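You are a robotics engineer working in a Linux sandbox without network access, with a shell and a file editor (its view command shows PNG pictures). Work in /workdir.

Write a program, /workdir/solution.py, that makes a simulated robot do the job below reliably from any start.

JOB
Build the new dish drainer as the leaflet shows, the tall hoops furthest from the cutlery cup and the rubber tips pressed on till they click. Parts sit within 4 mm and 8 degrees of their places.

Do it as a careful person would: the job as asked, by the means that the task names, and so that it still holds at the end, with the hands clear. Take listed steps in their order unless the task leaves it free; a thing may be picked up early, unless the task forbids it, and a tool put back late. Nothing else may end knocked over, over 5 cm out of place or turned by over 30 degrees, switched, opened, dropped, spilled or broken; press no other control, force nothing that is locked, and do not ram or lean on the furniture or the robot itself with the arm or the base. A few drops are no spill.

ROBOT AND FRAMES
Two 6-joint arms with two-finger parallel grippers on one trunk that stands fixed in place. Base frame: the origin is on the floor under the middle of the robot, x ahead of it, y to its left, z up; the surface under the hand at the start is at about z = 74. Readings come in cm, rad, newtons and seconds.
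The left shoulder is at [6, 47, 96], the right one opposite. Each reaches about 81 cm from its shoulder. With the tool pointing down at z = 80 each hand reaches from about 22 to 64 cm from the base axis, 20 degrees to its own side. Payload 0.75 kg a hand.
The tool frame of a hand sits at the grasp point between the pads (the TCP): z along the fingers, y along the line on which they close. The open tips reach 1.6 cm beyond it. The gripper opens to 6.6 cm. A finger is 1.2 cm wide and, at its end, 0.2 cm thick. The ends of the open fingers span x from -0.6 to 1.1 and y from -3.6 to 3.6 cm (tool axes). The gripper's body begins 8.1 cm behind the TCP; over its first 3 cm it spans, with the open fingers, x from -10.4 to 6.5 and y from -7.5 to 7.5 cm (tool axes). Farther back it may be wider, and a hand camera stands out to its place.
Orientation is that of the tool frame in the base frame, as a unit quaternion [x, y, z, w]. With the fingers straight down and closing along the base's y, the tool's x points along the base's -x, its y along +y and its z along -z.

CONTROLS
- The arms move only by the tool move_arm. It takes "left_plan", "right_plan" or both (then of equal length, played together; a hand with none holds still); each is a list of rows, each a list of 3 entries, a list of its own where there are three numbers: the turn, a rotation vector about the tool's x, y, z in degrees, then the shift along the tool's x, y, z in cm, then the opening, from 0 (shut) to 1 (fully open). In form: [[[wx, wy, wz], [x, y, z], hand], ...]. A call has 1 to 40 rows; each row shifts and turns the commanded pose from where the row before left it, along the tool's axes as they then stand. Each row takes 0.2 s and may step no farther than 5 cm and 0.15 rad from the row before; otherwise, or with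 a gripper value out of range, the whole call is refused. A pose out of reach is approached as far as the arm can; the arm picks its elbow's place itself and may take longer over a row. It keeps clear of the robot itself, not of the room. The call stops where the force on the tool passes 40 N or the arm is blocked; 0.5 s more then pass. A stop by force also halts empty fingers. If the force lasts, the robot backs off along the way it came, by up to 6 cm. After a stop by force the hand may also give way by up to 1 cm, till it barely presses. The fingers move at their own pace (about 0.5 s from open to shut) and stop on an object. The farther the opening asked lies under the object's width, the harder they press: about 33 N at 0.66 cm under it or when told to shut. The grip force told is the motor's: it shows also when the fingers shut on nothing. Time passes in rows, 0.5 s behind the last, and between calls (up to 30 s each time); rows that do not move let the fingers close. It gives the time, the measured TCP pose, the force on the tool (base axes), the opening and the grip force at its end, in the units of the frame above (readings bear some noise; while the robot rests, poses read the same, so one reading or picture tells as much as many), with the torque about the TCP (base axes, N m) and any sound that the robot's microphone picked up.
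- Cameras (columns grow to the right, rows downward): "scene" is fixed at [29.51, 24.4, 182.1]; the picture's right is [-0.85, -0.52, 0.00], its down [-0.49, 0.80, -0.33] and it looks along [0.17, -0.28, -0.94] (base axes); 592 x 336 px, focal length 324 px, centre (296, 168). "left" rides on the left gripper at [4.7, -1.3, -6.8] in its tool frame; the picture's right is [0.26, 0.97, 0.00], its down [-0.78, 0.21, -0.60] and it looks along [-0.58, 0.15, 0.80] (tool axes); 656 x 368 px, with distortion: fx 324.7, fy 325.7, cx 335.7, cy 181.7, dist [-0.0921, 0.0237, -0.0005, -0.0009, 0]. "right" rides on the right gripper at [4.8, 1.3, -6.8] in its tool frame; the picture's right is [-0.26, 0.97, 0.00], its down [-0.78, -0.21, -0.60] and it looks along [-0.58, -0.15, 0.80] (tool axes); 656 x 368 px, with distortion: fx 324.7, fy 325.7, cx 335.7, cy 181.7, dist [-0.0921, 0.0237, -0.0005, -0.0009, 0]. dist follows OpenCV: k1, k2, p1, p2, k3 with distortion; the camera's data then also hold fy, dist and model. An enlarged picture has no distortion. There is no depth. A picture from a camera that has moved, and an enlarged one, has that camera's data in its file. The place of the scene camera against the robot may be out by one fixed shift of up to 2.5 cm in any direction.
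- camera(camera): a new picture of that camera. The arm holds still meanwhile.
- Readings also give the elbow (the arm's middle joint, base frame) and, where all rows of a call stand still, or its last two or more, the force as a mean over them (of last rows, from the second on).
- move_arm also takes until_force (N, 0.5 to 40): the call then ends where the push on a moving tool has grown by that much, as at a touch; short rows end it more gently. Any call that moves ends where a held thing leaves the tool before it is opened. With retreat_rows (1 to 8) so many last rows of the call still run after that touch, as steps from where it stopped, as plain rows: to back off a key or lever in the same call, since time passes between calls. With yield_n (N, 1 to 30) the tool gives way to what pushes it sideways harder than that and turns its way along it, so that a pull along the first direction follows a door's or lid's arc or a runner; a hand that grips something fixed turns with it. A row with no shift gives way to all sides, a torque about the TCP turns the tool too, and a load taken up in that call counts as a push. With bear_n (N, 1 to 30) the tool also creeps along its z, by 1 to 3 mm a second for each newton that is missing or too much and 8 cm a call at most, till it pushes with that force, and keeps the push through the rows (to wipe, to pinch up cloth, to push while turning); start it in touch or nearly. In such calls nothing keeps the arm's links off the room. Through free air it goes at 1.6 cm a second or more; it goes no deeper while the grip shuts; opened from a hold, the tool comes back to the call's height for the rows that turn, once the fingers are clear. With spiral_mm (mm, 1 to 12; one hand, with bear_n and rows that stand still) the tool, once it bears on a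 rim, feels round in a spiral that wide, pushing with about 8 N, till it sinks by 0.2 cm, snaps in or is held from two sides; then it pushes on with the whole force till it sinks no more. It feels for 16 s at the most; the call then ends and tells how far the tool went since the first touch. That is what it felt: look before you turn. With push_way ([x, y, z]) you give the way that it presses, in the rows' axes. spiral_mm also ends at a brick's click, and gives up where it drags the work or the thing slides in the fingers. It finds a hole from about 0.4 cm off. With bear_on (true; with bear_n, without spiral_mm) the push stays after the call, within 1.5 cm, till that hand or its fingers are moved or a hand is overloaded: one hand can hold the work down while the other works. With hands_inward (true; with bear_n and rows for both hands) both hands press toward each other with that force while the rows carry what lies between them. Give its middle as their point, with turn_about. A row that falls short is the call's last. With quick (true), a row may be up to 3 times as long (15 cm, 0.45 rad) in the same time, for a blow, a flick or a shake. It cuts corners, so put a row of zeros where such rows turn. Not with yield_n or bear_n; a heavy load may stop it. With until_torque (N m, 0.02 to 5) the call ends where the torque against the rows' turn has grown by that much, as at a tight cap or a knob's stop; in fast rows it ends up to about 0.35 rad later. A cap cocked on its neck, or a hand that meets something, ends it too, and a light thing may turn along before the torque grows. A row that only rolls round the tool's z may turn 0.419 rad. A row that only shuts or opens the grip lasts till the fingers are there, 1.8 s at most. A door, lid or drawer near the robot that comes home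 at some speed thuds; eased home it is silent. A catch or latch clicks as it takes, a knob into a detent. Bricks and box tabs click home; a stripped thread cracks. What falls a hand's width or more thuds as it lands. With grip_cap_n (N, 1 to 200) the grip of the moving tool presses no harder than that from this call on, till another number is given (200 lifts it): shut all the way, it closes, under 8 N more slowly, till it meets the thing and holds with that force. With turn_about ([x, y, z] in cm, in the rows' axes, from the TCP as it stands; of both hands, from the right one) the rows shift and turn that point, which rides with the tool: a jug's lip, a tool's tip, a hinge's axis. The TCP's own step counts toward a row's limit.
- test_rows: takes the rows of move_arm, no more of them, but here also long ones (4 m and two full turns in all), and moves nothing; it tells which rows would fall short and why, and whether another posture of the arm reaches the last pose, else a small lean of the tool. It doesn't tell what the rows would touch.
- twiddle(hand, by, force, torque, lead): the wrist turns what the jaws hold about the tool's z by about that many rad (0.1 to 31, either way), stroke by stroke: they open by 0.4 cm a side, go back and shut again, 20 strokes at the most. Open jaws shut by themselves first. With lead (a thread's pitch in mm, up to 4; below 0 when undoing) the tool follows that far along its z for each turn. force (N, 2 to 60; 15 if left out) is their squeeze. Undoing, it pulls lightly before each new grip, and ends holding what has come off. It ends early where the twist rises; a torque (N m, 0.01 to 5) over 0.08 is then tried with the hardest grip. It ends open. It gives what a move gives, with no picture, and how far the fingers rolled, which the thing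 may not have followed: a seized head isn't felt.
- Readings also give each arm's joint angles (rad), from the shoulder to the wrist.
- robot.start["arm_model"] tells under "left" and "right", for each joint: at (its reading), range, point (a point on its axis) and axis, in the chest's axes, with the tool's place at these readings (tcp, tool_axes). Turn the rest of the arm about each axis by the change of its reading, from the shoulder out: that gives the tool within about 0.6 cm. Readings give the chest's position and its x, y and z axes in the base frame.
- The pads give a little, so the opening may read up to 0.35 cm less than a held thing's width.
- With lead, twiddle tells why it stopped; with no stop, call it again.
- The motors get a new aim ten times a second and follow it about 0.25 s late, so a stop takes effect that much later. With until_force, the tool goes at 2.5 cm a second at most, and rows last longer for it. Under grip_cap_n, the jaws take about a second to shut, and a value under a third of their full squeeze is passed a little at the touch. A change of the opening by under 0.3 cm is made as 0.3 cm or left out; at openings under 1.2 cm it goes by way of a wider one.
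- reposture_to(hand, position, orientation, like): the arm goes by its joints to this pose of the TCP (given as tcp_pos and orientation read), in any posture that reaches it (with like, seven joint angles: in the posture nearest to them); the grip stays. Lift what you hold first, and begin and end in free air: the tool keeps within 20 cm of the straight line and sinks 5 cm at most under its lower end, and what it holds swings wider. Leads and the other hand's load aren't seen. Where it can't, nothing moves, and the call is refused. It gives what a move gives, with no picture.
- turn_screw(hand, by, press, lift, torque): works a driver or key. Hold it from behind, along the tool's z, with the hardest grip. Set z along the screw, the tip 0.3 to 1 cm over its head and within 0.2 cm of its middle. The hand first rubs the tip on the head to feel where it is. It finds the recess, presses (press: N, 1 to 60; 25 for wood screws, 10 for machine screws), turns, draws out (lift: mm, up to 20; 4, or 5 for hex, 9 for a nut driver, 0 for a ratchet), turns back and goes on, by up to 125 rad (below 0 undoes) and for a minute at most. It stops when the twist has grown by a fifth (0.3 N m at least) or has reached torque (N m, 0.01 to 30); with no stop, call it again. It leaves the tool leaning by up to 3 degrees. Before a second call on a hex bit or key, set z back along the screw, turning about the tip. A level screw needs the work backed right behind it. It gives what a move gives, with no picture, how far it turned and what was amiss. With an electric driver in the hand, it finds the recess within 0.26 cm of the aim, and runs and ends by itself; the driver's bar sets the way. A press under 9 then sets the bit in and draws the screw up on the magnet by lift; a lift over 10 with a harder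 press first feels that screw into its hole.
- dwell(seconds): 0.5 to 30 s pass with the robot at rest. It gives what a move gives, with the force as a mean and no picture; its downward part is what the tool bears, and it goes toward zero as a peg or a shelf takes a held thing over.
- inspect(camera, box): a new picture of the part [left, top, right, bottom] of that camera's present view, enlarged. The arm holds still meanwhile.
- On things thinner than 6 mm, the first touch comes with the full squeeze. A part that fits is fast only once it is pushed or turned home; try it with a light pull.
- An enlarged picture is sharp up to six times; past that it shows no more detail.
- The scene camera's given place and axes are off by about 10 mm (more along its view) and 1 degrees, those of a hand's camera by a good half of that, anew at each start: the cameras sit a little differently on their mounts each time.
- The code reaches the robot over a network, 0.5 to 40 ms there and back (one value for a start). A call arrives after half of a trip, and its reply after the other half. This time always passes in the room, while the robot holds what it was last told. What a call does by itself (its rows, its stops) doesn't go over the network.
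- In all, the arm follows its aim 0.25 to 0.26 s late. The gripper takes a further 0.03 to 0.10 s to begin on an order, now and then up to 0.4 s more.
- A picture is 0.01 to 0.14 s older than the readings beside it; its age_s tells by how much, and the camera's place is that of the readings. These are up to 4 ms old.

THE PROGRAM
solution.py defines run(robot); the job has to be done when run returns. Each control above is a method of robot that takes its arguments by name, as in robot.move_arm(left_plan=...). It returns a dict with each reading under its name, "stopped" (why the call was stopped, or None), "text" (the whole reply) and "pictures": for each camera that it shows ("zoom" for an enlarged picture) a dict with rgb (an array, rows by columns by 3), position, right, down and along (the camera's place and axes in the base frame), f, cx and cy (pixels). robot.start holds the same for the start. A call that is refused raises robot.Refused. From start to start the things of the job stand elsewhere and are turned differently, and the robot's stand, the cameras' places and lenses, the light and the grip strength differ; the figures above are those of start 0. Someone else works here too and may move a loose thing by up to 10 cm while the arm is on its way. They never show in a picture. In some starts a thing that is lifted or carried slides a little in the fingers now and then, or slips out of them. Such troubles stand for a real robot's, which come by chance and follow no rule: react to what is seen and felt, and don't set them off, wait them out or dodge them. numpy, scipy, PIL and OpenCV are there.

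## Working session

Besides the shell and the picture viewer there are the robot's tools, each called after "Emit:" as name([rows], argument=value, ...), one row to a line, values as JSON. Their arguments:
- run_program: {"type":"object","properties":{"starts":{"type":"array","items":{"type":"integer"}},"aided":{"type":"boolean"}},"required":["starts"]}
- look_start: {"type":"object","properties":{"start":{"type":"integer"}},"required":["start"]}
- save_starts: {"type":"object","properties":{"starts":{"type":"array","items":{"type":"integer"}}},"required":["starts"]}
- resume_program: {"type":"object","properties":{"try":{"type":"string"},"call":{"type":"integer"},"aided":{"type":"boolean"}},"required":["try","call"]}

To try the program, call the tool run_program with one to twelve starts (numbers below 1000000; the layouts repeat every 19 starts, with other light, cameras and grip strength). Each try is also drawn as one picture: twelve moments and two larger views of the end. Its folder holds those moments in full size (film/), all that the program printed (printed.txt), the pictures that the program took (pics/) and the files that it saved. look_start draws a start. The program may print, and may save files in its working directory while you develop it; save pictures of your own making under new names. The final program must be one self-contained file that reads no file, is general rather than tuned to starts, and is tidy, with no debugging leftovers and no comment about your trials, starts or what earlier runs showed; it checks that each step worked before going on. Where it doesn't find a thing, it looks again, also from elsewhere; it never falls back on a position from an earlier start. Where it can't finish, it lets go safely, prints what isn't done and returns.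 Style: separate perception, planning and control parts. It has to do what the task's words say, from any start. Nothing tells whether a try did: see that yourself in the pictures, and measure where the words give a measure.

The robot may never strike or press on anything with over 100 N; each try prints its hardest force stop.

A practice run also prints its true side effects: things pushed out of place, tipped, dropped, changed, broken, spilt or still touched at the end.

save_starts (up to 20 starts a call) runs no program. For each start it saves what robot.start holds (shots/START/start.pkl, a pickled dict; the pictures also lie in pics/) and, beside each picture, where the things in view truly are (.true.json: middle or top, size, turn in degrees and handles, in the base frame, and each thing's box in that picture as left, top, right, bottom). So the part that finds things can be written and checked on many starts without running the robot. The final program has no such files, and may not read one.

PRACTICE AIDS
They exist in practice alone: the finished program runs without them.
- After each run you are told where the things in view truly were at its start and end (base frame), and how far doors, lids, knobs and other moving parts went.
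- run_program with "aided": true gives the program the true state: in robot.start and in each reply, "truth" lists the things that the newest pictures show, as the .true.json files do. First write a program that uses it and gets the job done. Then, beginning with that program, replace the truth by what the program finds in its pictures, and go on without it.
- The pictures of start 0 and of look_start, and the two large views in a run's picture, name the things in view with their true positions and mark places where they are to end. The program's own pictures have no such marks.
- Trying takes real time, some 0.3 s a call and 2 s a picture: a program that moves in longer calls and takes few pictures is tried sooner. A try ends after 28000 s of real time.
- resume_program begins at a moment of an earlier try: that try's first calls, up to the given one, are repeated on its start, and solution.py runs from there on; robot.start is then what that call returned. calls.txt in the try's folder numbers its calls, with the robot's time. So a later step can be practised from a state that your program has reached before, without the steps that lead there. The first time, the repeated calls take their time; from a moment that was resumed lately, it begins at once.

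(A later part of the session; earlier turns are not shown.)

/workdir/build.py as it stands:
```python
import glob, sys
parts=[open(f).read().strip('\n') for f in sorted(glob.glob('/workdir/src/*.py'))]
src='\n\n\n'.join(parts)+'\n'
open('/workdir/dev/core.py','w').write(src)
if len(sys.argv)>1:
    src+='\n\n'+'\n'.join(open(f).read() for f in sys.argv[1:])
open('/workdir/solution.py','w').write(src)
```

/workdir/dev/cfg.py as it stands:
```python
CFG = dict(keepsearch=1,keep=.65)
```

```bash
cd /workdir && cat src/76_handler.py src/90_job.py
```

```text
# ======================================================================================
# Control: handling parts
# ======================================================================================
TCP = np.zeros((1, 3))


class Handler:
    """Picks parts up, passes them from hand to hand, sets them down and puts them in their seats."""

    def __init__(self, world, mover, inspector):
        self.world, self.mover, self.inspector = world, mover, inspector

    def _grip(self, arm, part, grasp):
        """Goes in from the stand-off and shuts the jaws on the part."""
        tool = part.pose @ grasp.frame
        arm.glide(backed(tool, STAND_OFF * 0.65), 5)
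        arm.settle(backed(tool, STAND_OFF * 0.6), TCP, 0.1)
        arm.glide(tool, 3)
        if np.linalg.norm(arm.miss(tool, TCP)) > 0.7 or arm.settle(tool, TCP, 0.12, tries=3) > 0.3:
            raise Trouble(f"the fingers did not get round the {part.kind.name}")
        if not max(grasp.width - 0.55, 0.08) < arm.grip() < grasp.width + 0.35:
            arm.set_jaws(grasp.opening)
            raise Trouble(f"the fingers did not close on the {part.kind.name}")

    def _let_go(self, part, seat=None):
        arm, opening = part.holder, part.grasp.opening
        part.pass_to(None, seat=seat)
        arm.set_jaws(opening)
        arm.glide(backed(arm.tool, STAND_OFF), 4)
        self.mover.withdraw(arm)

    def _approach(self, arm, part, grasp):
        """Takes the open hand to the stand-off before a part."""
        tool = part.pose @ grasp.frame
        ready = backed(tool, STAND_OFF)
        self.mover.withdraw(arm)
        arm.set_jaws(grasp.opening)
        self.mover.bring(arm, Space(self.world, arm, others=[]).way_out(ready, Z, grasp.opening), [ready, tool])
        arm.glide(ready, 8)

    def pick(self, part, hold):
        arm, grasp = hold.arm, hold.grasp
        part.pose = hold.frame
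        self._approach(arm, part, grasp)
        if not self.inspector.glance(arm, part):
            self.inspector.at_rest(arm, part)
            self._approach(arm, part, grasp)
        self._grip(arm, part, grasp)
        part.pass_to(arm, grasp)
        arm.glide(shifted(arm.tool, 2.5 * Z), 4)
        self.mover.withdraw(arm)

    def hand_over(self, part, hold):
        giver, taker, grasp = part.holder, hold.arm, hold.grasp
        self.mover.bring(giver, hold.frame @ inverse(part.relative))
        self.inspector.in_hand(part)
        if hands_apart(part.grasp.moved(inverse(part.relative)), grasp, giver.hand) < 0.3:
            raise Trouble(f"the {part.kind.name} has slid in the fingers")
        tool = part.pose @ grasp.frame
        taker.set_jaws(grasp.opening)
        self.mover.bring(taker, Space(self.world, taker).way_out(tool, -tool[:3, 2], grasp.opening, STAND_OFF))
        self._grip(taker, part, grasp)
        opening = part.grasp.opening
        part.pass_to(taker, grasp)
        giver.set_jaws(opening)
        giver.glide(Space(self.world, giver).way_out(giver.tool, -giver.tool[:3, 2], opening, STAND_OFF), 5)

    def _over(self, part, frame, height):
        """The tool pose that holds the part so high over this pose."""
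        return shifted(frame, height * Z) @ inverse(part.relative)

    def _bring_over(self, part, frame, height):
        arm, low, there = part.holder, self._over(part, frame, height), self._over(part, frame, 0)
        self.mover.bring(arm, Space(self.world, arm, others=[]).way_out(low, Z, arm.opening), [low, there, backed(there, STAND_OFF)])

    def _check_in_hand(self, part):
        """Measures how the part sits in the fingers, and gives up the plan if that has changed much."""
        before = part.relative
        self.inspector.in_hand(part)
        if np.linalg.norm(apply(before, part.body.marks) - apply(part.relative, part.body.marks), axis=1).max() > 1.2:
            raise Trouble(f"the {part.kind.name} has slid in the fingers")

    def set_down(self, part, hold):
        arm = part.holder
        self._bring_over(part, hold.frame, 3)
        self._check_in_hand(part)
        arm.glide(self._over(part, hold.frame, 0.6), 5)
        arm.glide(self._over(part, hold.frame, -0.1), 2)
        part.pose = hold.frame
        self._let_go(part)
        self.inspector.at_rest(self.world.other(arm), part)

    def put_away(self, part):
        """Lays a part, just as it is held, on the table in front of the deck."""
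        corners = apply(part.pose, part.body.corners)
        foot = np.r_[corners[:, :2].mean(axis=0), min(corners[:, 2].min(), part.holder.tool[2, 3] - 2)]
        frame = shifted(part.pose, apply(self.world.deck, [8 * SIDE[part.holder.hand], -15.5, 0.2]) - foot)
        self._bring_over(part, frame, 3)
        part.holder.glide(self._over(part, frame, 0), 3)
        self._let_go(part)

    def _goal(self, part, seat):
        """The seat's pose, turned as the part is."""
        return min(self.world.seat_pose(seat) @ turns(part.kind), key=lambda frame: gap(frame, part.pose)[1])

    def _offset(self, part, goal):
        """How far the part's feet are beside their places, and how high over them."""
        offsets = apply(part.pose, part.body.feet) - apply(goal, part.body.feet)
        return np.linalg.norm(offsets[:, :2], axis=1).max(), offsets[:, 2].mean()

    def _line_up(self, part, goal):
        """Comes down in short steps till the part is just over its seat and in line with it."""
        arm, depth = part.holder, part.kind.depth
        for tolerance in (0.07, 0.09, 0.12, 0.15):
            arm.glide(self._over(part, goal, depth + 1.5), 5)
            for height in (1.1, 0.8, 0.55, 0.35):
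                arm.follow([arm.readings_for(self._over(part, goal, depth + height))], 0.15, learn=0.6)
            if self._offset(part, goal)[0] < tolerance:
                break
        return self._offset(part, goal)[0]

    def _lower(self, part, goal):
        """Lowers a part into its seat as far as it goes freely. Tells whether that is far enough."""
        heights = [0.5] if part.kind is TIP else [*np.arange(part.kind.depth - 1.0, 0.5, -2.2), -0.35]
        for height in heights:
            part.holder.glide(self._over(part, goal, height), 3)
            if self._offset(part, goal)[1] > height + 0.8:
                return False
        return True

    def _press(self, part, goal):
        """Presses a tip harder and harder till it clicks or slides aside. Tells whether it clicked."""
        arm, snaps = part.holder, part.holder.snaps
        q = arm.readings_for(self._over(part, goal, 0))
        for force in (6, 10, 14, 18, 22):
            arm.bear(q, force)
            if arm.snaps > snaps or self._offset(part, goal)[0] > 0.35:
                break
        arm.bear(arm.q, 0)
        return arm.snaps > snaps

    def insert(self, part, seat, hold):
        arm, observer, height = part.holder, self.world.other(part.holder), part.kind.depth + 2
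        self._bring_over(part, hold.frame, height)
        if seat.base:
            self.inspector.at_rest(observer, seat.base.part)
        elif self.inspector.deck(observer) > 1.0:
            raise Trouble("the deck has been moved")
        arm.glide(self._over(part, self._goal(part, seat), height), 8)
        self._check_in_hand(part)
        goal, snaps = self._goal(part, seat), arm.snaps
        self._line_up(part, goal)
        if not self._lower(part, goal) or part.kind is TIP and arm.snaps == snaps and not self._press(part, goal):
            arm.glide(self._over(part, goal, height), 4)
            raise Trouble(f"the {part.kind.name} did not go in")
        part.pose, seat.part = goal, part
        self._let_go(part, seat)
        self.inspector.at_rest(observer, part)
# ======================================================================================
# The job
# ======================================================================================
class Job:
    """Fills the seats one by one, and puts right what goes wrong on the way."""

    PATIENCE = 14

    def __init__(self, robot):
        self.world = World({hand: Arm(robot, hand) for hand in HANDS})
        self.mover = Mover(self.world)
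        self.inspector = Inspector(self.world, self.mover)
        self.handler = Handler(self.world, self.mover, self.inspector)
        self.seats = leaflet_steps()

    def missing(self):
        wanted = collections.Counter(seat.kind for seat in self.seats)
        return wanted - collections.Counter(part.kind for part in self.world.parts)

    def free_arms(self):
        return [arm for arm in self.world.arms.values() if not self.world.held_by(arm)]

    def nearest_arm(self, place):
        return min(self.free_arms(), key=lambda arm: np.linalg.norm(arm.chain.shoulder - place))

    def look_over(self, middle, reach, kinds, upright):
        """Takes the missing parts of these kinds that are within reach of middle into the world."""
        world = self.world
        arms = [self.nearest_arm(np.r_[middle, world.table])] if abs(middle[1]) > 12 else self.free_arms()
        search = self.inspector.seek(arms, np.r_[middle - reach, world.table], np.r_[middle + reach, world.table + 14])
        for kind in kinds if search else []:
            if count := self.missing()[kind]:
                world.parts += [Part(world, kind, frame) for frame in search.find(kind, count, world.things(), upright)]

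    def survey(self, hint=None):
        """Finds all missing parts: on their trays, round the hinted place, or anywhere on the table."""
        world = self.world
        for wider in (0, 4, 8):
            for place, kinds in TRAYS:
                if sum(self.missing()[kind] for kind in kinds) > (hint is not None and not wider):
                    self.look_over(apply(world.leaflet, [*place, 0])[:2], np.array([20, 17]) + wider, kinds, True)
            if self.missing() and hint is not None:
                self.look_over(hint[:2], np.array([13, 13]) + wider, self.missing(), False)
        for place in itertools.product((0, -25, 25, -48, 48), (-8, 12)):
            if self.missing():
                self.look_over(apply(world.leaflet, [*place, 0])[:2], np.array([17, 17]), self.missing(), False)
        if self.missing():
            raise Trouble("not found: " + ", ".join(kind.name for kind in self.missing()))
        world.surveyed = True

    def find_anew(self, part):
        """Searches for a lost part. If no hand had it, its neighbours may have been moved as well."""
        world, hint = self.world, apply(part.pose, part.body.middle)
        gone = [other for other in world.parts if other is part or other.carrier is part
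                or not (part.holder or part.placed or other.holder or other.placed)]
        world.parts, world.surveyed = [other for other in world.parts if other not in gone], False
        for seat in self.seats:
            seat.part = None if seat.part in gone else seat.part
        self.clear_hands()
        self.inspector.deck(self.nearest_arm(world.deck[:3, 3]))
        self.survey(hint)

    def clear_hands(self):
        for arm in self.world.arms.values():
            if not self.world.held_by(arm) and arm.jaws == 0:
                arm.set_jaws(arm.opening + 1.25)
            self.mover.withdraw(arm)

    def recover(self, part, lost):
        """After a mishap with this part: gets the hands clear and finds out where the part is."""
        part.mishaps += 1
        if part.holder:
            part.holder.feel()
            if part.holder.emptied or lost and not self.inspector.near_hand(part):
                return self.find_anew(part)
        elif lost:
            return self.find_anew(part)
        self.clear_hands()
        if not part.holder:
            self.inspector.at_rest(self.nearest_arm(part.pose[:3, 3]), part)

    def seated(self, seat):
        """Whether the seat's part sits as it should."""
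        part, goal = seat.part, self.world.seat_pose(seat)
        offset = apply(part.pose, part.body.middle) - apply(goal, part.body.middle)
        turn = abs(wrapped(heading(inverse(goal) @ part.pose), np.pi)) if part.kind.turns == 2 else 0
        return part.kind is TIP or np.linalg.norm(offset) < 0.36 and max(turn, lean(inverse(goal) @ part.pose)) < np.radians(6.5)

    def choose(self, seat):
        """The part to go on with, and the best plan for it. A part in a hand comes first, then a stray one."""
        world, best, chosen = self.world, NO_PLAN, None
        loose = sorted((part for part in world.parts if part.kind is seat.kind and not part.placed), key=lambda part: part.pose[0, 3])
        strays = [part for part in loose if lean(part.pose) > 0.25 or abs(apply(inverse(world.deck), part.pose[:3, 3])[0]) < 18]
        for part in [part for part in loose if part.holder] or strays or loose:
            plan = Planner(world, part, world.seat_pose(seat)).plan(best.cost - 0.3)
            if plan.cost < best.cost - 0.3:
                best, chosen = plan, part
        if not chosen:
            raise Trouble(f"no way was found to bring the {seat.kind.name} to its place")
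        return chosen, best

    def advance(self, seat, part, plan):
        """Does the next step toward filling a seat."""
        if not part.holder:
            self.handler.pick(part, plan.first)
        elif plan.way == "pass":
            self.handler.hand_over(part, plan.second)
        elif plan.way == "rest":
            self.handler.set_down(part, plan.second)
        else:
            self.handler.insert(part, seat, plan.second)

    def attempt(self, action, part):
        """Does something with a part, and recovers if it goes wrong."""
        for _ in range(4):
            try:
                return action()
            except Trouble as trouble:
                print(f"Looking again, as {trouble}.")
                lost = isinstance(trouble, Lost) and trouble.part in self.world.parts
                part = trouble.part if lost else part
                action = functools.partial(self.recover, part, lost) if part in self.world.parts else self.survey
        raise Trouble(f"there was no getting over a mishap with the {part.kind.name}")

    def empty_seat(self):
        """The first seat that is still to be filled. A part that sits badly counts as loose again."""
        for seat in self.seats:
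            if seat.part and not self.seated(seat):
                print(f"The {seat.kind.name} does not sit right.")
                seat.part.pass_to(None)
                seat.part.mishaps += 1
                seat.part = None
        held = [part.kind for part in self.world.parts if part.holder]
        empty = [seat for seat in self.seats if not seat.part and (not seat.base or seat.base.part)]
        return next((seat for seat in empty if seat.kind in held or not held), None)

    def build(self):
        steps = collections.Counter()
        while seat := self.empty_seat():
            steps[seat] += 1
            if steps[seat] > self.PATIENCE:
                raise Trouble(f"the {seat.kind.name} would not go in")
            part, plan = self.choose(seat)
            self.attempt(functools.partial(self.advance, seat, part, plan), part)

    def check(self):
        """Looks at all parts once more."""
        for part in self.inspector.overview([seat.part for seat in self.seats]):
            if part in self.world.parts:
                self.attempt(functools.partial(self.inspector.at_rest, self.nearest_arm(part.pose[:3, 3]), part), part)

    def complete(self):
        for _ in range(3):
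            self.build()
            self.check()
            if not self.empty_seat():
                return
        raise Trouble("not all parts stay in their places")

    def park(self):
        for arm in self.world.arms.values():
            self.mover.park(arm)

    def leave(self):
        """Puts down what the hands hold, and takes them out of the way."""
        for arm in self.world.arms.values():
            with contextlib.suppress(Trouble):
                if part := self.world.held_by(arm):
                    self.handler.put_away(part)
            with contextlib.suppress(Trouble):
                self.mover.park(arm)

    def run(self):
        try:
            self.park()
            self.inspector.calibrate()
            self.survey()
            self.complete()
            print("The drainer is built.")
        except Trouble as trouble:
            undone = collections.Counter(seat.kind.name for seat in self.seats if not seat.part)
            print(f"Gave up: {trouble}. Not put in:", ", ".join(f"{name} ({count})" for name, count in undone.items()))
        self.leave()


def run(robot):
    Job(robot).run()
```

```bash
cd /workdir && cat src/50_world.py src/52_sights.py src/54_grasps.py src/56_plan.py
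```

```text
# ======================================================================================
# Planning: what is where, and free ways through it
# ======================================================================================
ROOMY = 2.4
OVER_THE_TABLE = Body([("deck", block((20, -80, TABLE_Z), (90, 80, TABLE_Z + 13.5)))])


class Part:
    """One part of the kit: lying loose, held by an arm, or placed on the deck or on a carrier, which is another part."""

    def __init__(self, world, kind, frame):
        self.world, self.kind, self.body = world, kind, kind.body
        self.holder, self.grasp, self.placed, self.carrier = None, None, False, None
        self.relative, self.mishaps = frame, 0

    @property
    def base(self):
        if self.placed:
            return self.carrier.pose if self.carrier else self.world.deck
        return self.holder.tool if self.holder else np.eye(4)

    @property
    def pose(self):
        return self.base @ self.relative

    @pose.setter
    def pose(self, frame):
        self.relative = inverse(self.base) @ frame

    def pass_to(self, holder, grasp=None, seat=None):
        frame = self.pose
        self.holder, self.grasp, self.placed = holder, grasp, seat is not None
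        self.carrier = seat.base.part if seat and seat.base else None
        self.pose = frame


class World:
    """The arms, the deck and the parts. Until it is surveyed, anything may stand anywhere on the table."""

    def __init__(self, arms):
        self.arms, self.parts = arms, []
        self.table, self.deck, self.leaflet = TABLE_Z, None, None
        self.surveyed = False

    def other(self, arm):
        return self.arms[OTHER[arm.hand]]

    def held_by(self, arm):
        return next((part for part in self.parts if part.holder is arm), None)

    def seat_pose(self, seat):
        return (seat.base.part.pose if seat.base else self.deck) @ seat.relative

    def things(self, without=()):
        """The (body, pose) pairs of the parts and the deck's fittings."""
        parts = [(part.body, part.pose) for part in self.parts
                 if part not in without and not (part.carrier and part.carrier in without)]
        return parts + [(DECK, self.deck)] * (self.deck is not None and DECK not in without)

    def robot_in_view(self, arm, q):
        """What of the robot may show in this arm's camera when it stands at readings q."""
        return [(finger_body(arm.opening), arm.chain.tool(q)), (PLATFORM, np.eye(4)), *self.other(arm).shape()]


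class Space:
    """What one arm, and the part that it may carry, has to keep clear of."""

    # Room to be left in addition by the three links, the palm, the fingers and a carried part.
    EXTRA = (1.2, 1.2, 0.8, 0.6, 0.0, 0.0)

    def __init__(self, world, arm, without=(), others=None, loaded=True):
        self.arm, self.floor, held = arm, world.table + TRAY_FLOOR, world.held_by(arm)
        self.carried = (held.body, held.relative) if held and loaded else None
        things = world.things([*without, held]) + (world.other(arm).shape() if others is None else others)
        self.clouds = [apply(frame, body.cloud) for body, frame in things]
        self.lows = np.array([cloud.min(axis=0) for cloud in self.clouds]).reshape(-1, 3)
        self.highs = np.array([cloud.max(axis=0) for cloud in self.clouds]).reshape(-1, 3)
        solids = [(PLATFORM, np.eye(4))] + [(OVER_THE_TABLE, np.eye(4))] * (not world.surveyed)
        solids += [(body, frame) for body, frame in [(DECK_PLATE, world.deck), (LEAFLET, world.leaflet)] if frame is not None]
        self.solids = [(body, inverse(frame)) for body, frame in solids]
        middle = 0 if world.leaflet is None else world.leaflet[1, 3]
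        self.walls = np.clip([middle - 60, middle + 60], [-62, 57], [-57, 62]) if middle else (-57, 57)

    def clearance(self, q, opening, enough=ROOMY):
        things = self.arm.shape(q, opening)
        if self.carried:
            things.append((self.carried[0], things[-1][1] @ self.carried[1]))
        placed = [apply(frame, body.corners) for body, frame in things]
        if things[1][0].distances(apply(inverse(things[1][1]), placed[3])).min() < 1.0:
            return -1.0
        ends, across = np.vstack(placed[2:]), np.vstack(placed[1:])[:, 1]
        spare = np.repeat(np.subtract(0.7, 2 * np.array(self.EXTRA[2:len(placed)])), list(map(len, placed[2:])))
        least = min(enough, (ends[:, 2] - self.floor + spare).min(), across.min() - self.walls[0], self.walls[1] - across.max(),
                    *((body.distances(apply(back, ends)) + spare).min() for body, back in self.solids))
        for (body, frame), corners, extra in zip(things, placed, self.EXTRA):
            near = np.all((self.lows < corners.max(axis=0) + least + extra)
                          & (self.highs > corners.min(axis=0) - least - extra), axis=1)
            if least > 0 and near.any():
                points = np.vstack([self.clouds[k] for k in np.nonzero(near)[0]])
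                least = body.clearance(frame, points, least + extra) - extra
        return least

    def roomy(self, q, opening):
        return self.clearance(q, opening) > ROOMY - 0.01

    def way_out(self, tool, direction, opening, least=0.0):
        """The nearest pose in this direction that is roomy, or else the roomiest within reach."""
        chain, best = self.arm.chain, (-np.inf, tool)
        last = chain.reach(tool)
        for distance in np.arange(least, 18):
            there = shifted(tool, direction * distance)
            q = chain.reach(there)
            if chain.room(q) < -0.03 or abs(q - last).max() > 0.8:
                break
            last, clearance = q, self.clearance(q, opening)
            if clearance > best[0] - 0.02:
                best = (clearance, there)
            if clearance > ROOMY - 0.01:
                break
        return best[1]

    def passable(self, start, end, opening, need):
        count = int(np.sum(abs(end - start) * [60, 60, 50, 25, 30, 13]) / max(1.7 * need, 1.2)) + 1
        shares = sorted(np.arange(1, count + 1) / count, key=lambda share: abs(share - 0.5))
        return all(self.clearance(start + (end - start) * share, opening, need + 0.01) >= need for share in shares)

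    def route(self, start, end, opening):
        """Joint waypoints from start to end that keep clear, or None."""
        need = 0.85 * min(self.clearance(start, opening), self.clearance(end, opening)) - 0.05
        if self.passable(start, end, opening, need):
            return [end]
        random = np.random.default_rng(0)
        for attempt in range(150):
            scatter = np.array([0.5, 0.3, 0.6, 0.2, 0.5, 0.2]) * min(attempt / 10, 1)
            bases = [start + (end - start) * random.uniform(0.1, 0.9)] if attempt % 3 == 0 else [start, end]
            ways = [q + (0.15 + attempt / 200) * (random.normal(size=6) * scatter - np.eye(6)[1]) for q in bases]
            if all(self.arm.chain.room(q) > 0 and self.clearance(q, opening) >= need for q in ways):
                if all(self.passable(a, b, opening, need) for a, b in zip([start, *ways], [*ways, end])):
                    return [*ways, end]
        return None
# ======================================================================================
# Planning: where to look from
# ======================================================================================
def travel_cost(start, end):
    return np.sum(abs(end - start) * [1, 1, 1, 0.5, 0.5, 0.3], axis=-1)


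class Sights:
    """Chooses the postures from which a hand's camera learns the most."""

    def __init__(self, world):
        self.world, self.random = world, np.random.default_rng(0)

    def around(self, arm, target, distances, steepest, count, scatter=0.0):
        """Roomy postures from which the camera is aimed at target, leaning no farther than steepest."""
        random, space = self.random, Space(self.world, arm)
        for stretch in (1.0, 1.3):
            tools = [arm.camera.aimed(target + random.uniform(-scatter, scatter, 3) * [1, 1, 0],
                                      random.uniform(*distances) * stretch,
                                      bearing(random.uniform(-np.pi, np.pi), steepest * random.uniform() ** 0.6),
                                      random.normal(size=3)) for _ in range(20 * count)]
            postures = arm.chain.reach(np.array(tools))
            postures = postures[(arm.chain.room(postures) > 0.08) & (abs(postures[:, 3]) < 2.2)]
            yield from (q for q in postures if space.roomy(q, arm.opening))

    def _preview(self, arm, q, things):
        view = arm.camera.preview(q)
        view.blockers = self.world.robot_in_view(arm, q)
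        return covered(view, things)

    def for_subject(self, arm, subject, things, known, steepest, may_stay):
        """Postures, the best first, each with what is known of the subject's pose after a look from there."""
        body, ranked = subject.body, []
        middle, distances = apply(subject.guess, body.middle), np.array([15, 27]) + min(body.size, 25) * 0.35
        postures = [arm.q] * may_stay + list(itertools.islice(self.around(arm, middle, distances, steepest, 30), 30))
        for q in postures:
            view = self._preview(arm, q, things)
            slopes = Outline(view, body, subject.guess, subject.floor).slopes(subject.pivot)
            noise = (0.005 * np.linalg.norm(middle - view.pose[:3, 3])) ** 2 + len(slopes) * 0.015 ** 2
            after = known + slopes.T @ slopes / noise
            cost = np.log(doubt(subject, np.linalg.inv(after))) + 0.04 * travel_cost(arm.q, q) - 0.1 * np.log(len(slopes) + 1)
            if len(slopes) >= Fit.FEWEST / 2:
                ranked.append((cost, q, after))
        return [entry[1:] for entry in sorted(ranked, key=lambda entry: entry[0])]

    def for_region(self, arm, points, known):
        """Postures, the best first, each with how well these points are pinned down after a look from there."""
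        things, ranked, size = self.world.things([DECK]), [], np.ptp(points, axis=0).max() / 2
        for q in itertools.islice(self.around(arm, points.mean(axis=0), (size + 14, size + 28), 0.9, 40, 0.45 * size), 40):
            view = self._preview(arm, q, things)
            pixels, depth = view.project(points), view.depth(points)
            near, material = lookup(view.cover, pixels).T
            seen = view.inside(pixels, 5) & (near > depth - 1) & (material != MATERIALS.index("robot"))
            rays = unit(points - view.pose[:3, 3])
            after = known + (np.eye(3) - rays[:, :, None] * rays[:, None]) * (seen * np.minimum((size + 22) / depth, 1))[:, None, None]
            gain = np.mean(np.log(np.minimum(np.linalg.eigvalsh(after), 2) + 0.1))
            ranked.append((0.01 * travel_cost(arm.q, q) - gain, q, after))
        return [entry[1:] for entry in sorted(ranked, key=lambda entry: entry[0])]
# ======================================================================================
# Planning: grasps
# ======================================================================================
STAND_OFF = 4.5


class Grasp:
    """A tool pose in a part's frame. Risk rates how surely it holds, skew how badly it suits putting the part in."""

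    def __init__(self, kind, frame, width, risk=0.0, skew=0.0):
        self.kind, self.frame, self.width, self.risk, self.skew = kind, frame, width, risk, skew
        self.opening = min(width + 1.25, FULL_OPENING)

    def moved(self, frame):
        """The same grasp, taken as sound, at another pose in the part's frame."""
        grasp = Grasp(self.kind, frame, self.width, self.risk, self.skew)
        grasp.fits = True
        return grasp

    def hand(self, hand, back=0.0):
        frame = backed(self.frame, back)
        return [(palm_body(hand), frame), (finger_body(self.opening), frame)]

    def fits(self):
        """Whether the open hand gets there without touching the part."""
        return all(body.clearance(frame, self.kind.body.cloud, 1.0) > 0.25
                   for hand, back in [("left", 0), ("right", 0), ("left", STAND_OFF / 2)] for body, frame in self.hand(hand, back))


def pinches(kind, point, outward, along, width, pitches, leans=(0,), risk=0.0, depths=(0.4, 1.0)):
    """Grasps of this point that come from outward, leaned about along and pitched toward it by these degrees."""
    for leaned, pitch, flip, depth in itertools.product(np.radians(leans), np.radians(pitches), (1, -1), depths):
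        closing = cross(along, outward)
        turn = rotation(along * leaned) @ rotation(-closing * pitch) @ axes(-outward, flip * closing)
        slant = np.arccos(np.clip(-turn[2, 2], -1, 1))
        yield Grasp(kind, pose(turn, point) @ pose(None, [-0.15, 0, -depth]), width, risk + 0.5 * (depth - 0.4),
                    0.6 * slant ** 2 + 3 * turn[2, 1] ** 2 + 0.12 * np.hypot(*point[:2]))


@functools.cache
def grasps(kind):
    """All grasps of a kind of part, but for those that its turns give."""
    top, wire, wide = kind.body.high[2], 0.55, range(-60, 61, 15)
    leans, flat = (-30, -15, 0, 15, 30), (-90, -60, 60, 90)
    if kind in (TALL_HOOP, LOW_HOOP):
        bar, slope = top - wire / 2, unit([1, 0, 1])
        sites = [([x, 0, bar], Z, X, wire, wide, leans) for x in (0, 1.2, 2.3)]
        sites += [([2.5, 0, bar - 2] + 2 * slope, slope, cross(Y, slope), wire, range(-45, 46, 15), (-15, 0, 15), 0.2),
                  ([4.5, 0, bar - 3], X, Z, wire, range(-45, 46, 15), (0,), 0.3)]
        sites += [(*site, wire, (-40, -20, 0, 20, 40), flat, 0.5, (1.4,)) for site in [([0, 0, bar], Z, X), ([4.5, 0, bar - 3.5], X, Z)]]
    elif kind is HANDLE:
        sites = [([x, 0, top - 0.8], Z, X, 1.6, wide, leans) for x in (0, 1.6, 3.1)]
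        sites += [([x, 0, top - 0.8], Z, X, 1.6, (-40, -20, 0, 20, 40), flat, 0.3, (1.1,)) for x in (0, 2.5)]
    elif kind is POST:
        sites = [([0, 0, z], X, Z, 1.36, range(-45, 91, 15), (0,), 0.0, (0.4, 1.15)) for z in (10.2, 8.5, 6.3, 3.8)]
    elif kind is TIP:
        sites = [([0, 0, 1.15], X, Z, 1.86, range(-60, 91, 10), (0,), 0.0, (0.9, 1.15))]
    elif kind is DIVIDER:
        sites = [([x, 0, top - 0.9], Z, X, 0.36, range(-75, 76, 15)) for x in (0, 0.8)]
        sites += [([1.5, 0, z], X, Z, 0.36, range(-45, 46, 15), (0,), 0.2) for z in (2.0, 5.5)]
        sites += [([0, 0, z], Y, Z, 4.8, range(-45, 46, 15), (0,), 0.6, (1.5,)) for z in (3.0, 5.0)]
    else:
        x, y, z = kind.body.high - [0.15, 0.15, 0.6]
        fine, depths = range(-60, 61, 5 if kind is DISH else 15), (1.2,) if kind is DISH else (0.3, 1.0)
        sites = [([share * x, 0, z], Z, X, 2 * y + 0.3, fine, (0,), 0.0, depths) for share in (0, 0.3, 0.6)]
        sites += [([x, share * y, z], Z, Y, 0.3, fine, (0,), 0.3, depths) for share in (-0.55, 0, 0.55)]
        sites += [([share * x, y, z], Z, X, 0.3, fine, (0,), 0.3, depths) for share in (-0.55, 0, 0.55)]
    return [grasp for site in sites for grasp in pinches(kind, *site)]


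def turns(kind):
    return np.array([pose(rot_z(2 * np.pi * k / kind.turns)) for k in range(kind.turns)])


def hands_apart(first, second, hand):
    """How far two hands stay from each other while a part goes from the first grasp, of this hand, to the second."""
    least = 1.5
    for back, other_back in [(0, 0), (0, STAND_OFF / 2), (STAND_OFF / 2, 0), (0, STAND_OFF), (STAND_OFF, 0)]:
        for (body, frame), extra in zip(first.hand(hand, back), (0.6, 0.0)):
            points = np.vstack([apply(at, other.cloud) for other, at in second.hand(OTHER[hand], other_back)])
            least = body.clearance(frame, points, least + extra) - extra
            if least < 0:
                return least
    return least


# An arm with a grasp on a part that has the pose frame.
Hold = collections.namedtuple("Hold", "cost arm grasp frame")


class Stances:
    """The ways in which one arm can grip a part at one pose, or let it go there."""

    def __init__(self, space, choices, frame):
        kind, chain = choices[0].kind, space.arm.chain
        self.space, self.choices, self.frames, self.holds = space, choices, frame @ turns(kind), {}
        tools = self.frames @ np.array([grasp.frame for grasp in choices])[:, None]
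        stops = np.array([tools] * 6)
        for stop, (back, rise) in zip(stops, [(0, 0), (0.5, 0), (1, 0), (0, 3), (0, kind.depth + 6), (1, 5)]):
            stop[..., :3, 3] += rise * Z - back * STAND_OFF * tools[..., :3, 2]
        self.postures = chain.reach(stops)
        room = chain.room(self.postures).min(axis=0)
        lowest = (tools[..., 2, :3] @ finger_body(2.0).corners.T).min(axis=-1) + tools[..., 2, 3]
        usable = ((room > 0.01) & (abs(self.postures - self.postures[0]).max(axis=(0, -1)) < 0.9)
                  & (lowest > apply(frame, kind.body.corners)[:, 2].min() - 0.1))
        self.strain = np.where(usable, 3 * np.maximum(0.25 - room, 0) + 0.06 * self.postures[0, ..., 3] ** 2, np.inf)
        self.least = self.strain.min(axis=1)

    def hold(self, index):
        """The best hold with this one of the grasps; its cost is infinite if there is none."""
        if index not in self.holds:
            grasp = self.choices[index]
            best = Hold(np.inf, self.space.arm, grasp, None)
            for turn in np.argsort(self.strain[index]):
                if self.strain[index, turn] > best.cost - 0.2 or np.isinf(self.strain[index, turn]) or not grasp.fits:
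                    break
                clearance = 0.9
                for q in self.postures[:4, index, turn]:
                    clearance = self.space.clearance(q, grasp.opening, clearance) if clearance > 0.15 else 0.0
                cost = self.strain[index, turn] + 4 * (0.9 - clearance) ** 2
                if clearance > 0.15 and cost < best.cost:
                    best = Hold(cost, self.space.arm, grasp, self.frames[turn])
            self.holds[index] = best
        return self.holds[index]


class InAir:
    """Like Stances, for a part in the air: there the arm is free to use any of these grasps."""

    def __init__(self, arm, choices, frame=None):
        self.arm, self.choices, self.frame, self.least = arm, choices, frame, np.zeros(len(choices))

    def hold(self, index):
        return Hold(0.0 if self.choices[index].fits else np.inf, self.arm, self.choices[index], self.frame)
# ======================================================================================
# Planning: how a part gets to its place
# ======================================================================================
# A part is held by first, and goes to second by this way: "insert", "rest" or "pass".
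Plan = collections.namedtuple("Plan", "cost first way second")
NO_PLAN = Plan(np.inf, None, None, None)


def cheapest(plans):
    return min(plans, key=lambda plan: plan.cost, default=NO_PLAN)


class Planner:
    """Plans the way of one part to a pose: in one hand, from hand to hand, or by a rest on the table."""

    PASS_COST, REST_COST = 1.6, 2.5

    def __init__(self, world, part, goal, hold=None):
        self.world, self.part, self.goal, self.kind = world, part, goal, part.kind
        self.spaces = {hand: Space(world, arm, [part], [], loaded=False) for hand, arm in world.arms.items()}
        self.all = grasps(part.kind)
        if part.holder and not hold:
            hold = Hold(0.0, part.holder, part.grasp.moved(inverse(part.relative)), part.pose)
        self.starts = {hold.arm.hand: InAir(hold.arm, [hold.grasp], hold.frame)} if hold else self._stances(part.pose)

    def _ratings(self, choices, share):
        """The costs of these grasps, with this share of their skew. After mishaps, other grasps get their chance."""
        chance = np.random.default_rng(self.part.mishaps).uniform(0, max(self.part.mishaps - 1, 0), len(choices))
        return np.array([grasp.risk + share * grasp.skew for grasp in choices]) + chance * (len(choices) > 1)

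    def _stances(self, frame):
        return {hand: Stances(space, self.all, frame) for hand, space in self.spaces.items()}

    def _carry(self, starts, frame, way):
        """The best plan that takes the part to frame in one hand."""
        best = NO_PLAN
        for hand, firsts in starts.items():
            seconds, extras = Stances(self.spaces[hand], firsts.choices, frame), self._ratings(firsts.choices, 1)
            bounds = extras + firsts.least + seconds.least
            for index in np.argsort(bounds):
                if bounds[index] >= best.cost - 0.1:
                    break
                second = seconds.hold(index)
                if extras[index] + second.cost < best.cost:
                    first = firsts.hold(index)
                    best = cheapest([best, Plan(extras[index] + first.cost + second.cost, first, way, second)])
        return best

    def meeting(self, first, second):
        """A pose of the part in the air at which the arms of these two holds can both grip it, or None."""
        holds = (first, second)
        a, b = (hold.grasp.frame for hold in holds)
        own = pose(axes(a[:3, 2] + b[:3, 2] + 1e-3 * a[:3, 0], a[:3, 2] - b[:3, 2]), (a[:3, 3] + b[:3, 3]) / 2)
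        frames = np.array([pose(rot_z(yaw) @ rot_x(roll) @ axes(bearing(0, tilt), Y * SIDE[first.arm.hand]), [x, 0, 0])
                           for yaw in (-0.4, 0, 0.4) for roll in (-0.4, 0, 0.4) for tilt in np.arange(-0.6, 2.0, 0.3)
                           for x in self.world.leaflet[0, 3] - np.array([12, 6, 0])]) @ inverse(own)
        frames[:, 2, 3] += self.world.table + 23
        postures = [hold.arm.chain.reach(frames @ np.array([hold.grasp.frame, backed(hold.grasp.frame, 9)])[:, None])
                    for hold in holds]
        room = np.min([hold.arm.chain.room(qs).min(axis=0) for hold, qs in zip(holds, postures)], axis=0)
        costs = sum(0.1 * qs[0, :, 3] ** 2 + 0.02 * qs[0, :, 5] ** 2 for qs in postures) - 2 * np.minimum(room, 0.45)
        for k in [k for k in np.argsort(costs) if room[k] > 0.08][:25]:
            stands = [(qs[0, k], hold.grasp.opening) for hold, qs in zip(holds, postures)]
            if all(self.spaces[hold.arm.hand].roomy(*stand) for hold, stand in zip(holds, stands)):
                if Space(self.world, second.arm, self.world.parts, first.arm.shape(*stands[0])).clearance(*stands[1]) > 0.3:
                    return frames[k]
        return None

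    def _pairs(self, firsts, seconds, extras):
        """Pairs of holds whose hands come from different sides, each with its cost so far; roughly the cheapest first."""
        own, first_extras = np.array([grasp.frame for grasp in firsts.choices])[:, None, None], self._ratings(firsts.choices, 0.1)
        frames = turns(self.kind)[::max(1, self.kind.turns // 12)] @ np.array([grasp.frame for grasp in self.all])[:, None]
        spread = np.arccos(np.clip(np.sum(frames[..., :3, 2] * own[..., :3, 2], axis=-1), -1, 1))
        apart = np.linalg.norm(frames[..., :3, 3] - own[..., :3, 3], axis=-1) * np.sin(spread / 2)
        costs = self.PASS_COST + first_extras[:, None, None] + extras[:, None] + 0.8 * np.maximum(1.3 - spread, 0)
        bounds = np.where((spread > 0.7) & (apart > 1.5), costs + firsts.least[:, None, None] + seconds.least[:, None], np.inf)
        order = np.argsort(bounds, axis=None)[:np.isfinite(bounds).sum()]
        for i, k, turn in zip(*np.unravel_index(order, bounds.shape)):
            second = seconds.hold(k)
            if np.isfinite(second.cost) and np.isfinite((first := firsts.hold(i)).cost):
                yield (bounds[i, k, turn], costs[i, k, turn] + first.cost + second.cost,
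                       first, second._replace(grasp=second.grasp.moved(frames[k, turn])))

    def _pass(self, firsts, seconds, extras, limit):
        """The best plan that costs less than limit and passes the part from one hand to the other."""
        best, patience = NO_PLAN._replace(cost=limit), 6000
        for bound, cost, first, second in self._pairs(firsts, seconds, extras):
            if bound >= best.cost - 0.2 or patience < 0:
                break
            if cost < best.cost - 0.1:
                clearance = hands_apart(first.grasp, second.grasp, first.arm.hand)
                cost, patience = cost + 1.5 * (1.5 - clearance) ** 2, patience - (8 if best.way else 1)
                if clearance > 0.5 and cost < best.cost:
                    frame, patience = self.meeting(first, second), patience - 20
                    best = best if frame is None else Plan(cost, first, "pass", second._replace(frame=frame))
        return best if best.way else NO_PLAN

    def _passes(self, limit):
        for hand, firsts in self.starts.items():
            yield self._pass(firsts, Stances(self.spaces[OTHER[hand]], self.all, self.goal), self._ratings(self.all, 1), limit)

    def _relays(self):
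        """Plans that pass the part to the other hand, only to take it back with a better grasp."""
        random = np.random.default_rng(0)
        for _, (hand, firsts) in itertools.product(range(6), self.starts.items()):
            extras = self._ratings(self.all, 0) + random.exponential(20, len(self.all))
            there = self._pass(firsts, InAir(self.world.arms[OTHER[hand]], self.all), extras, np.inf)
            if there.way and (back := Planner(self.world, self.part, self.goal, there.second).plan(relay=False)).way:
                yield there._replace(cost=there.cost + back.cost)

    def _rests(self):
        """Plans that set the part down on the free table in front of the deck, where a hand can take it on."""
        size, things = self.kind.body.high[0], self.world.things([self.part])
        for u, v in sorted(itertools.product((0, -5, 5, -10, 10), (2.5, 4)), key=lambda spot: abs(spot[0]) - spot[1]):
            spot = self.world.deck @ pose(None, [u, -12 - size - v, 0])
            if spot[0, 3] - size > self.world.leaflet[0, 3] - 19 and all(body.clearance(frame, spot[None, :3, 3], 9) > size + 3 for body, frame in things):
                down = self._carry(self.starts, spot, "rest")
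                if down.way and (on := self._carry(self._stances(spot), self.goal, "insert")).way:
                    yield down._replace(cost=self.REST_COST + down.cost + on.cost)

    def plan(self, limit=np.inf, relay=True):
        """The best plan, if it costs less than limit."""
        best = self._carry(self.starts, self.goal, "insert")
        if self.kind is not TIP and min(best.cost, limit) > self.PASS_COST + 0.5:
            best = cheapest([best, *self._passes(min(best.cost, limit))])
        if self.kind.stands and min(best.cost, limit) > self.REST_COST + 1.5:
            best = cheapest([best, *itertools.islice(self._rests(), 2)])
        if relay and self.kind is not TIP and np.isinf(min(best.cost, limit)):
            best = next(self._relays(), NO_PLAN)
        return best
```

```bash
cd /workdir && cat dev/hook.py && cat mk.sh && python3 lg.py 024
```

```text
# ---------------- development hook (never part of the final file) ----------------
import os, time, pickle, traceback, re, sys
np.set_printoptions(precision=2, suppress=True, linewidth=200)
_L = dict(depth=0, calls=0, clock=0.0, pic=0, t0=time.time(), truth={})
def LOG(*a):
    with open('log.txt', 'a') as f: print('%4d %4.0f ' % (_L['calls'], _L['clock']) + ' ' * _L['depth'], *a, file=f)
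def _pz(T): return '[%.2f %.2f %.2f h%.0f l%.1f]' % (*T[:3, 3], np.degrees(heading(T)), np.degrees(lean(T)))
def _d(o):
    if isinstance(o, Part): return o.kind.name + _pz(o.pose)
    if isinstance(o, Arm): return o.hand
    if isinstance(o, Seat): return 'seat ' + o.kind.name
    if isinstance(o, Hold):
        g = o.grasp.frame
        return '%s(%.1f,%.1f,%.1f p%d l%d c%.1f)' % (o.arm.hand[0], *apply(g, [.15, 0, .6]), np.degrees(np.arccos(np.clip(-g[2, 2], -1, 1))), np.degrees(np.arcsin(min(1, abs(g[2, 1])))), o.cost)
    if isinstance(o, Plan): return 'plan %.1f %s %s %s' % (o.cost, _d(o.first), o.way, _d(o.second)) if o.way else 'noplan'
    if isinstance(o, Fit): return 'fit q%.2f n%d v%d d%.3f step %s %s' % (o.quality, o.count, len(o.views), o.doubt, np.degrees(o.step[:3]).round(1), o.step[3:].round(2))
    if isinstance(o, (float, np.floating)): return '%.2f' % o
    if isinstance(o, (bool, np.bool_, int, str)): return str(o)
    if type(o) is tuple: return ' '.join(map(_d, o))
    return ''
class _Robot:
    def __init__(s, r): s.r = r; s.start = r.start; s.Refused = r.Refused
    def __getattr__(s, n):
        def call(**k):
            _L['calls'] += 1
            try: o = getattr(s.r, n)(**k)
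            except s.Refused as e:
                LOG('REFUSED', n, str(e)[:200]); raise
            _L['clock'] = o.get('clock', _L['clock']); _L['last'] = o
            odd = [l for l in o['text'].split('\n') if l.strip() and not re.match(r'(left|right)_|clock|chest|Picture|picture|(left|right) joints allow', l)]
            odd = [l for l in odd if l not in _L.setdefault('plain', set())]
            if n in ('camera', 'inspect'): odd = []
            if odd or o['stopped']: LOG('!!', n, o['stopped'], ' | '.join(odd)[:260], [o.get(h + '_joint angles') for h in HANDS] if o['stopped'] or 'leant' in o['text'] else '')
            for t in o.get('truth') or []: _L['truth'].setdefault(t['name'], []).append(t)
            return o
        return call
def _draw(f):
    ims = []; k = 0
    for o in getattr(f, 'outlines', []):
        im = (255 * (o.view.rgb / 255.) ** .65).astype(np.uint8)
        for p in o.pixels:
            ok = f.matched[k] if hasattr(f, 'matched') and k < len(f.matched) else 0
            cv2.circle(im, tuple(int(round(a)) for a in p), 1, (0, 255, 0) if ok else (255, 0, 0), -1); k += 1
        ims.append(cv2.resize(im, (492, 276), interpolation=cv2.INTER_AREA))
    return ims
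def _save(ims, name):
    if not ims: return ''
    os.makedirs('dbg', exist_ok=True); _L['pic'] += 1; n = '%03d_%s' % (_L['pic'], name)
    cv2.imwrite('dbg/' + n + '.jpg', np.hstack(ims)[:, :, ::-1], [cv2.IMWRITE_JPEG_QUALITY, 80]); return n
def _wrap(cls, name, pre=True):
    f = getattr(cls, name)
    def g(self, *a, **k):
        head = ' '.join(x for x in map(_d, a) if x)
        if pre: LOG('>', name, head)
        _L['depth'] += 1; _L['fit'] = None
        try: r = f(self, *a, **k)
        except Trouble as e:
            _L['depth'] -= 1; LOG('X', name, e, _fitinfo(name, True)); raise
        _L['depth'] -= 1
        after = ' '.join(_d(x) for x in a if isinstance(x, Part))
        if isinstance(r, Fit): _L['fit'] = r
        info = _fitinfo(name, r is None and name == 'measure')
        if not pre: LOG('=', name, head if not after else after, '->', _d(r) if not isinstance(r, Fit) else '', info)
        return r
    setattr(cls, name, g)
def _fitinfo(name, bad):
    f = _L.get('fit'); _L['fit'] = None
    if f is None or name not in ('measure', 'glance'): return ''
    if bad or f.quality < CFG.get('keep', 0.5):
        pickle.dump((f.views, f.subject), open('fit_%03d.pkl' % (_L['pic'] + 1), 'wb'))
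    return _d(f) + ' ' + _save(_draw(f), name)
_fi = Fit.__init__
def _fi2(s, *a, **k): _fi(s, *a, **k); _L['fit'] = s
Fit.__init__ = _fi2
for c, names in [(Handler, 'pick hand_over set_down insert'), (Inspector, 'calibrate'), (Job, 'survey recover find_anew check')]:
    for n in names.split(): _wrap(c, n)
for c, names in [(Inspector, 'measure glance deck in_hand at_rest near_hand'), (Job, 'choose'), (Arm, 'settle'), (Handler, '_line_up _lower _press'), (Mover, 'park')]:
    for n in names.split(): _wrap(c, n, False)
_se = Job.seated
def _se2(s, seat):
    p = seat.part; g = s.world.seat_pose(seat); r = inverse(g) @ p.pose
    if getattr(p, '_shown', None) is p.relative: return _se(s, seat)
    p._shown = p.relative
    LOG('SEATED', p.kind.name, (apply(r, p.body.middle) - p.body.middle).round(2), 'lean %.1f' % np.degrees(lean(r)), 'turn %.1f' % np.degrees(wrapped(heading(r), np.pi)) if p.kind.turns == 2 else '')
    return _se(s, seat)
Job.seated = _se2
_sj = Arm.set_jaws
def _sj2(s, o):
    _sj(s, o)
    if o == 0: LOG('gripped', s.hand, s.opening)
Arm.set_jaws = _sj2
_be = Arm.bear
def _be2(s, q, f):
    _be(s, q, f); LOG('bear', f, 'off', (s.tool[:3, 3] - s.chain.tool(q)[:3, 3]).round(2), 'F', s.reply[s.hand + '_contact_force'], 'turn %.1f' % np.degrees(gap(s.tool, s.chain.tool(q))[1]))
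Arm.bear = _be2
_ca = Calibration.add
def _ca2(s, v, m):
    r = _ca(s, v, m); _L.setdefault('cal', []).append(int(r)); _L['calobj'] = s; return r
Calibration.add = _ca2
_sf = Search.find
def _sf2(s, kind, most, things, upright):
    r = _sf(s, kind, most, things, upright)
    ims = []
    for v in s.views:
        im = (255 * (v.rgb / 255.) ** .65).astype(np.uint8)
        for T in r:
            for _, px in hulls(v, kind.body, T): cv2.polylines(im, [px.round().astype(np.int32)], True, (0, 255, 0))
        ims.append(cv2.resize(im, (492, 276), interpolation=cv2.INTER_AREA))
    bad = len(r) < most
    if bad and CFG.get('keepsearch'): pickle.dump((s.views, s.low, kind.name, things), open('search_%03d.pkl' % (_L['pic'] + 1), 'wb'))
    LOG('find', kind.name, len(r), 'of', most, *map(_pz, r), _save(ims, 'find') if bad or not upright else '')
    return r
Search.find = _sf2
class _Stop(BaseException): pass
class _P(pickle.Pickler):
    def persistent_id(s, o):
        if isinstance(o, _Robot): return 'robot'
        for k, v in globals().items():
            if o is v and isinstance(v, (Kind, Body)): return k
        if isinstance(o, Body):
            for k, v in globals().items():
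                if isinstance(v, Kind) and v.body is o: return k + '.body'
        if isinstance(o, type) and o.__name__ in globals() and globals()[o.__name__] is o and o.__module__ == __name__: return o.__name__
class _U(pickle.Unpickler):
    def persistent_load(s, k): return _L['robot'] if k == 'robot' else eval(k)
class pickle_:
    loads = staticmethod(pickle.loads)
    @staticmethod
    def dump(o, f): _P(f).dump(o); f.close()
_pk = pickle; pickle = pickle_
_ch = Job.choose
def _ch2(s, seat):
    k = s.seats.index(seat)
    if k >= CFG.get('stop', 99): raise _Stop()
    if k != _L.get('seat'):
        _L['seat'] = k
        if k == 0 and 'calobj' in _L:
            LOG('cal', ''.join(map(str, _L['cal'])), 'table %.2f' % s.world.table, _pz(s.world.deck), *[np.degrees(a.chain.error[:6]).round(1) for a in s.world.arms.values()])
        os.makedirs('state', exist_ok=True); pickle.dump(s, open('state/%02d_%d.pkl' % (k, _L['calls']), 'wb'))
        LOG('==== seat', k, seat.kind.name, 'real %.0f' % (time.time() - _L['t0']))
    return _ch(s, seat)
Job.choose = _ch2
_fo = Arm.follow
def _fo2(s, path, *a, **k):
    q0, t0 = s.q, s.trim.copy(); _fo(s, path, *a, **k)
    _L.setdefault('moves', []).append((s.hand, len(path), k.get('learn', 0), q0, path[-1], s.aim, s.q, s.way.copy(), t0, s.chain.load(s.q), s.chain.jacobian(s.q)))
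Arm.follow = _fo2
_print = print
def print(*a, **k):
    if 'file' in k: return _print(*a, **k)
    LOG('PRINT', *a)
    if CFG.get('print'): _print(*a)
_run = run
def run(robot):
    robot = _L['robot'] = _Robot(robot)
    try:
        if CFG.get('state'):
            job = _U(open(CFG['state'], 'rb')).load(); _L['calls'] = int(CFG['state'].split('_')[-1][:-4])
            if 'script' in CFG: CFG['script'](job)
            else: job.complete(); job.leave()
        else: _run(robot)
    except _Stop: pass
    except Exception:
        LOG(traceback.format_exc()); _print(traceback.format_exc()[-300:])
    pickle.dump(_L.get('moves'), open('moves.pkl', 'wb'))
    LOG('END real %.0f' % (time.time() - _L['t0']))
#!/bin/bash
# usage: ./mk.sh "dict(stop=3)" [extra files]
cd /workdir; echo "CFG = ${1:-{\}}" > dev/cfg.py; shift; python3 build.py dev/cfg.py dev/hook.py "$@"; python3 -m py_compile solution.py
## 024_start4
 cali surv
    @74 find tip 2 of 3 [33.64 -34.87 74.40 h50 l0.3] [33.65 -29.35 74.41 h-80 l0.1] 001_find 001_find
   
0 handle: pickL inseL 0.05 0.13/2.1
1 handle: pickL handR inseR 0.13 0.20/2.0
2 tall hoop: pickL inseL 0.06 0.02/0.1
3 tall hoop: pickL inseL 0.06 0.09/0.2
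4 tall hoop: pickL inseL 0.17 0.26/3.5
5 tall hoop: pickL inseL 0.07 0.15/0.3
6 low hoop: pickL inseL 0.06 0.04/0.1
7 low hoop: pickL inseL 0.07 0.13/3.2
8 low hoop: pickL inseL 0.08 0.10/0.6
9 low hoop: pickL inseL 0.09 0.15/0.8
10 post: pickR inseR 0.10 0.14/0.3
11 post: pickR handL inseL 0.07 0.08/0.1
12 post: pickR inseR 0.18
    @669 PRINT Looking again, as the post did not go in.
    reco inseR 0.05 0.08/0.2
13 tip: pickR inseR 0.01 b6 CLICK b10 b0 0.11/0.2 0.12/0.2
14 tip: pickR set_R pickL inseL 0.22 CLICK b6 b0 0.08/0.1 0.06/0.2
15 tip: pickR inseR 0.07 CLICK b6 b0 0.09/0.4 0.06/0.7
16 sponge dish: pickR inseR 0.03 0.06/0.2
17 cup: pickR inseR 0.06
    @937 PRINT Looking again, as the cup did not go in.
    reco inseR 0.06
    @959 PRINT Looking again, as the cup did not go in.
    reco inseR 0.02 0.18/0.2
18 divider: pickR inseR 0.04 0.11/0.3 0.15/1.0
check: 0.15/3.7 0.19/2.4 0.03/0.4 0.02/0.2 0.25/3.5 0.04/0.3 0.04/0.4 0.13/3.9 0.03/0.5 0.06/0.8 0.09/0.2 0.08/0.2 0.16/0.4 0.11/0.6 0.17/0.3 0.08/1.1 0.09/0.1 0.12/1.1 0.14/0.8
    @1090 PRINT The drainer is built.
   
1092 2071  END real 1114
## 024_start5
 cali surv
0 handle: pickL inseL 0.05
    @100 PRINT Looking again, as the handle did not go in.
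    reco inseL 0.06 0.18/3.4
1 handle: pickL handR inseR 0.05
    @176 PRINT Looking again, as the handle did not go in.
    reco inseR 0.05 0.12/1.3
2 tall hoop: pickL inseL 0.05 0.24/3.4
3 tall hoop: pickL inseL 0.04 0.23/3.4
4 tall hoop: pickL inseL 0.03 0.08/0.5
5 tall hoop: pickL inseL 0.11 0.22/2.6
6 low hoop: pickL inseL 0.03 0.06/0.6
7 low hoop: pickL inseL 0.07 0.07/0.1
8 low hoop: pickL inseL 0.13 0.02/1.1
9 low hoop: pickL inseL 0.06 0.02/0.7
10 post: pickR inseR 0.08
    @568 PRINT Looking again, as the post did not go in.
    reco inseR 0.06 0.06/0.3
11 post: pickR inseR 0.12 0.11/0.2
12 post: pickR inseR 0.03 0.06/0.2
13 tip: pickR (glance q0.00 060) inseR 0.06 b6 CLICK b10 b0 0.05/0.4 0.05/0.2
14 tip: pickR inseR 0.19 b6 CLICK b10 b0 0.07/0.3 0.07/1.0
15 tip: pickR inseR 0.02 CLICK b6 b0 0.02/0.3 0.04/0.1
16 sponge dish: pickR inseR 0.05 0.09/0.7
17 cup: pickR inseR 0.07
    @929 PRINT Looking again, as the cup did not go in.
    reco inseR 0.08
    @968 PRINT Looking again, as the cup did not go in.
    reco inseR 0.08
    @1009 PRINT Looking again, as the cup did not go in.
    reco inseR 0.06
    @1029 PRINT Looking again, as the cup did not go in.
    reco inseR 0.05
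    @1051 PRINT Looking again, as the cup did not go in.
    reco inseR 0.05 0.11/0.3
18 divider: pickR inseR 0.03 0.11/0.2 0.16/0.8
check: 0.14/3.2 0.15/1.7 0.25/3.7 0.27/3.5 0.05/0.2 0.26/3.5 0.06/0.3 0.07/0.2 0.05/0.4 0.03/0.6 0.08/0.4 0.10/0.2 0.03/0.2 0.06/0.2 0.04/1.2 0.08/0.3 0.23/0.6 0.06/1.1 0.13/1.0
    @1187 PRINT The drainer is built.
   
1189 2114  END real 1166
```

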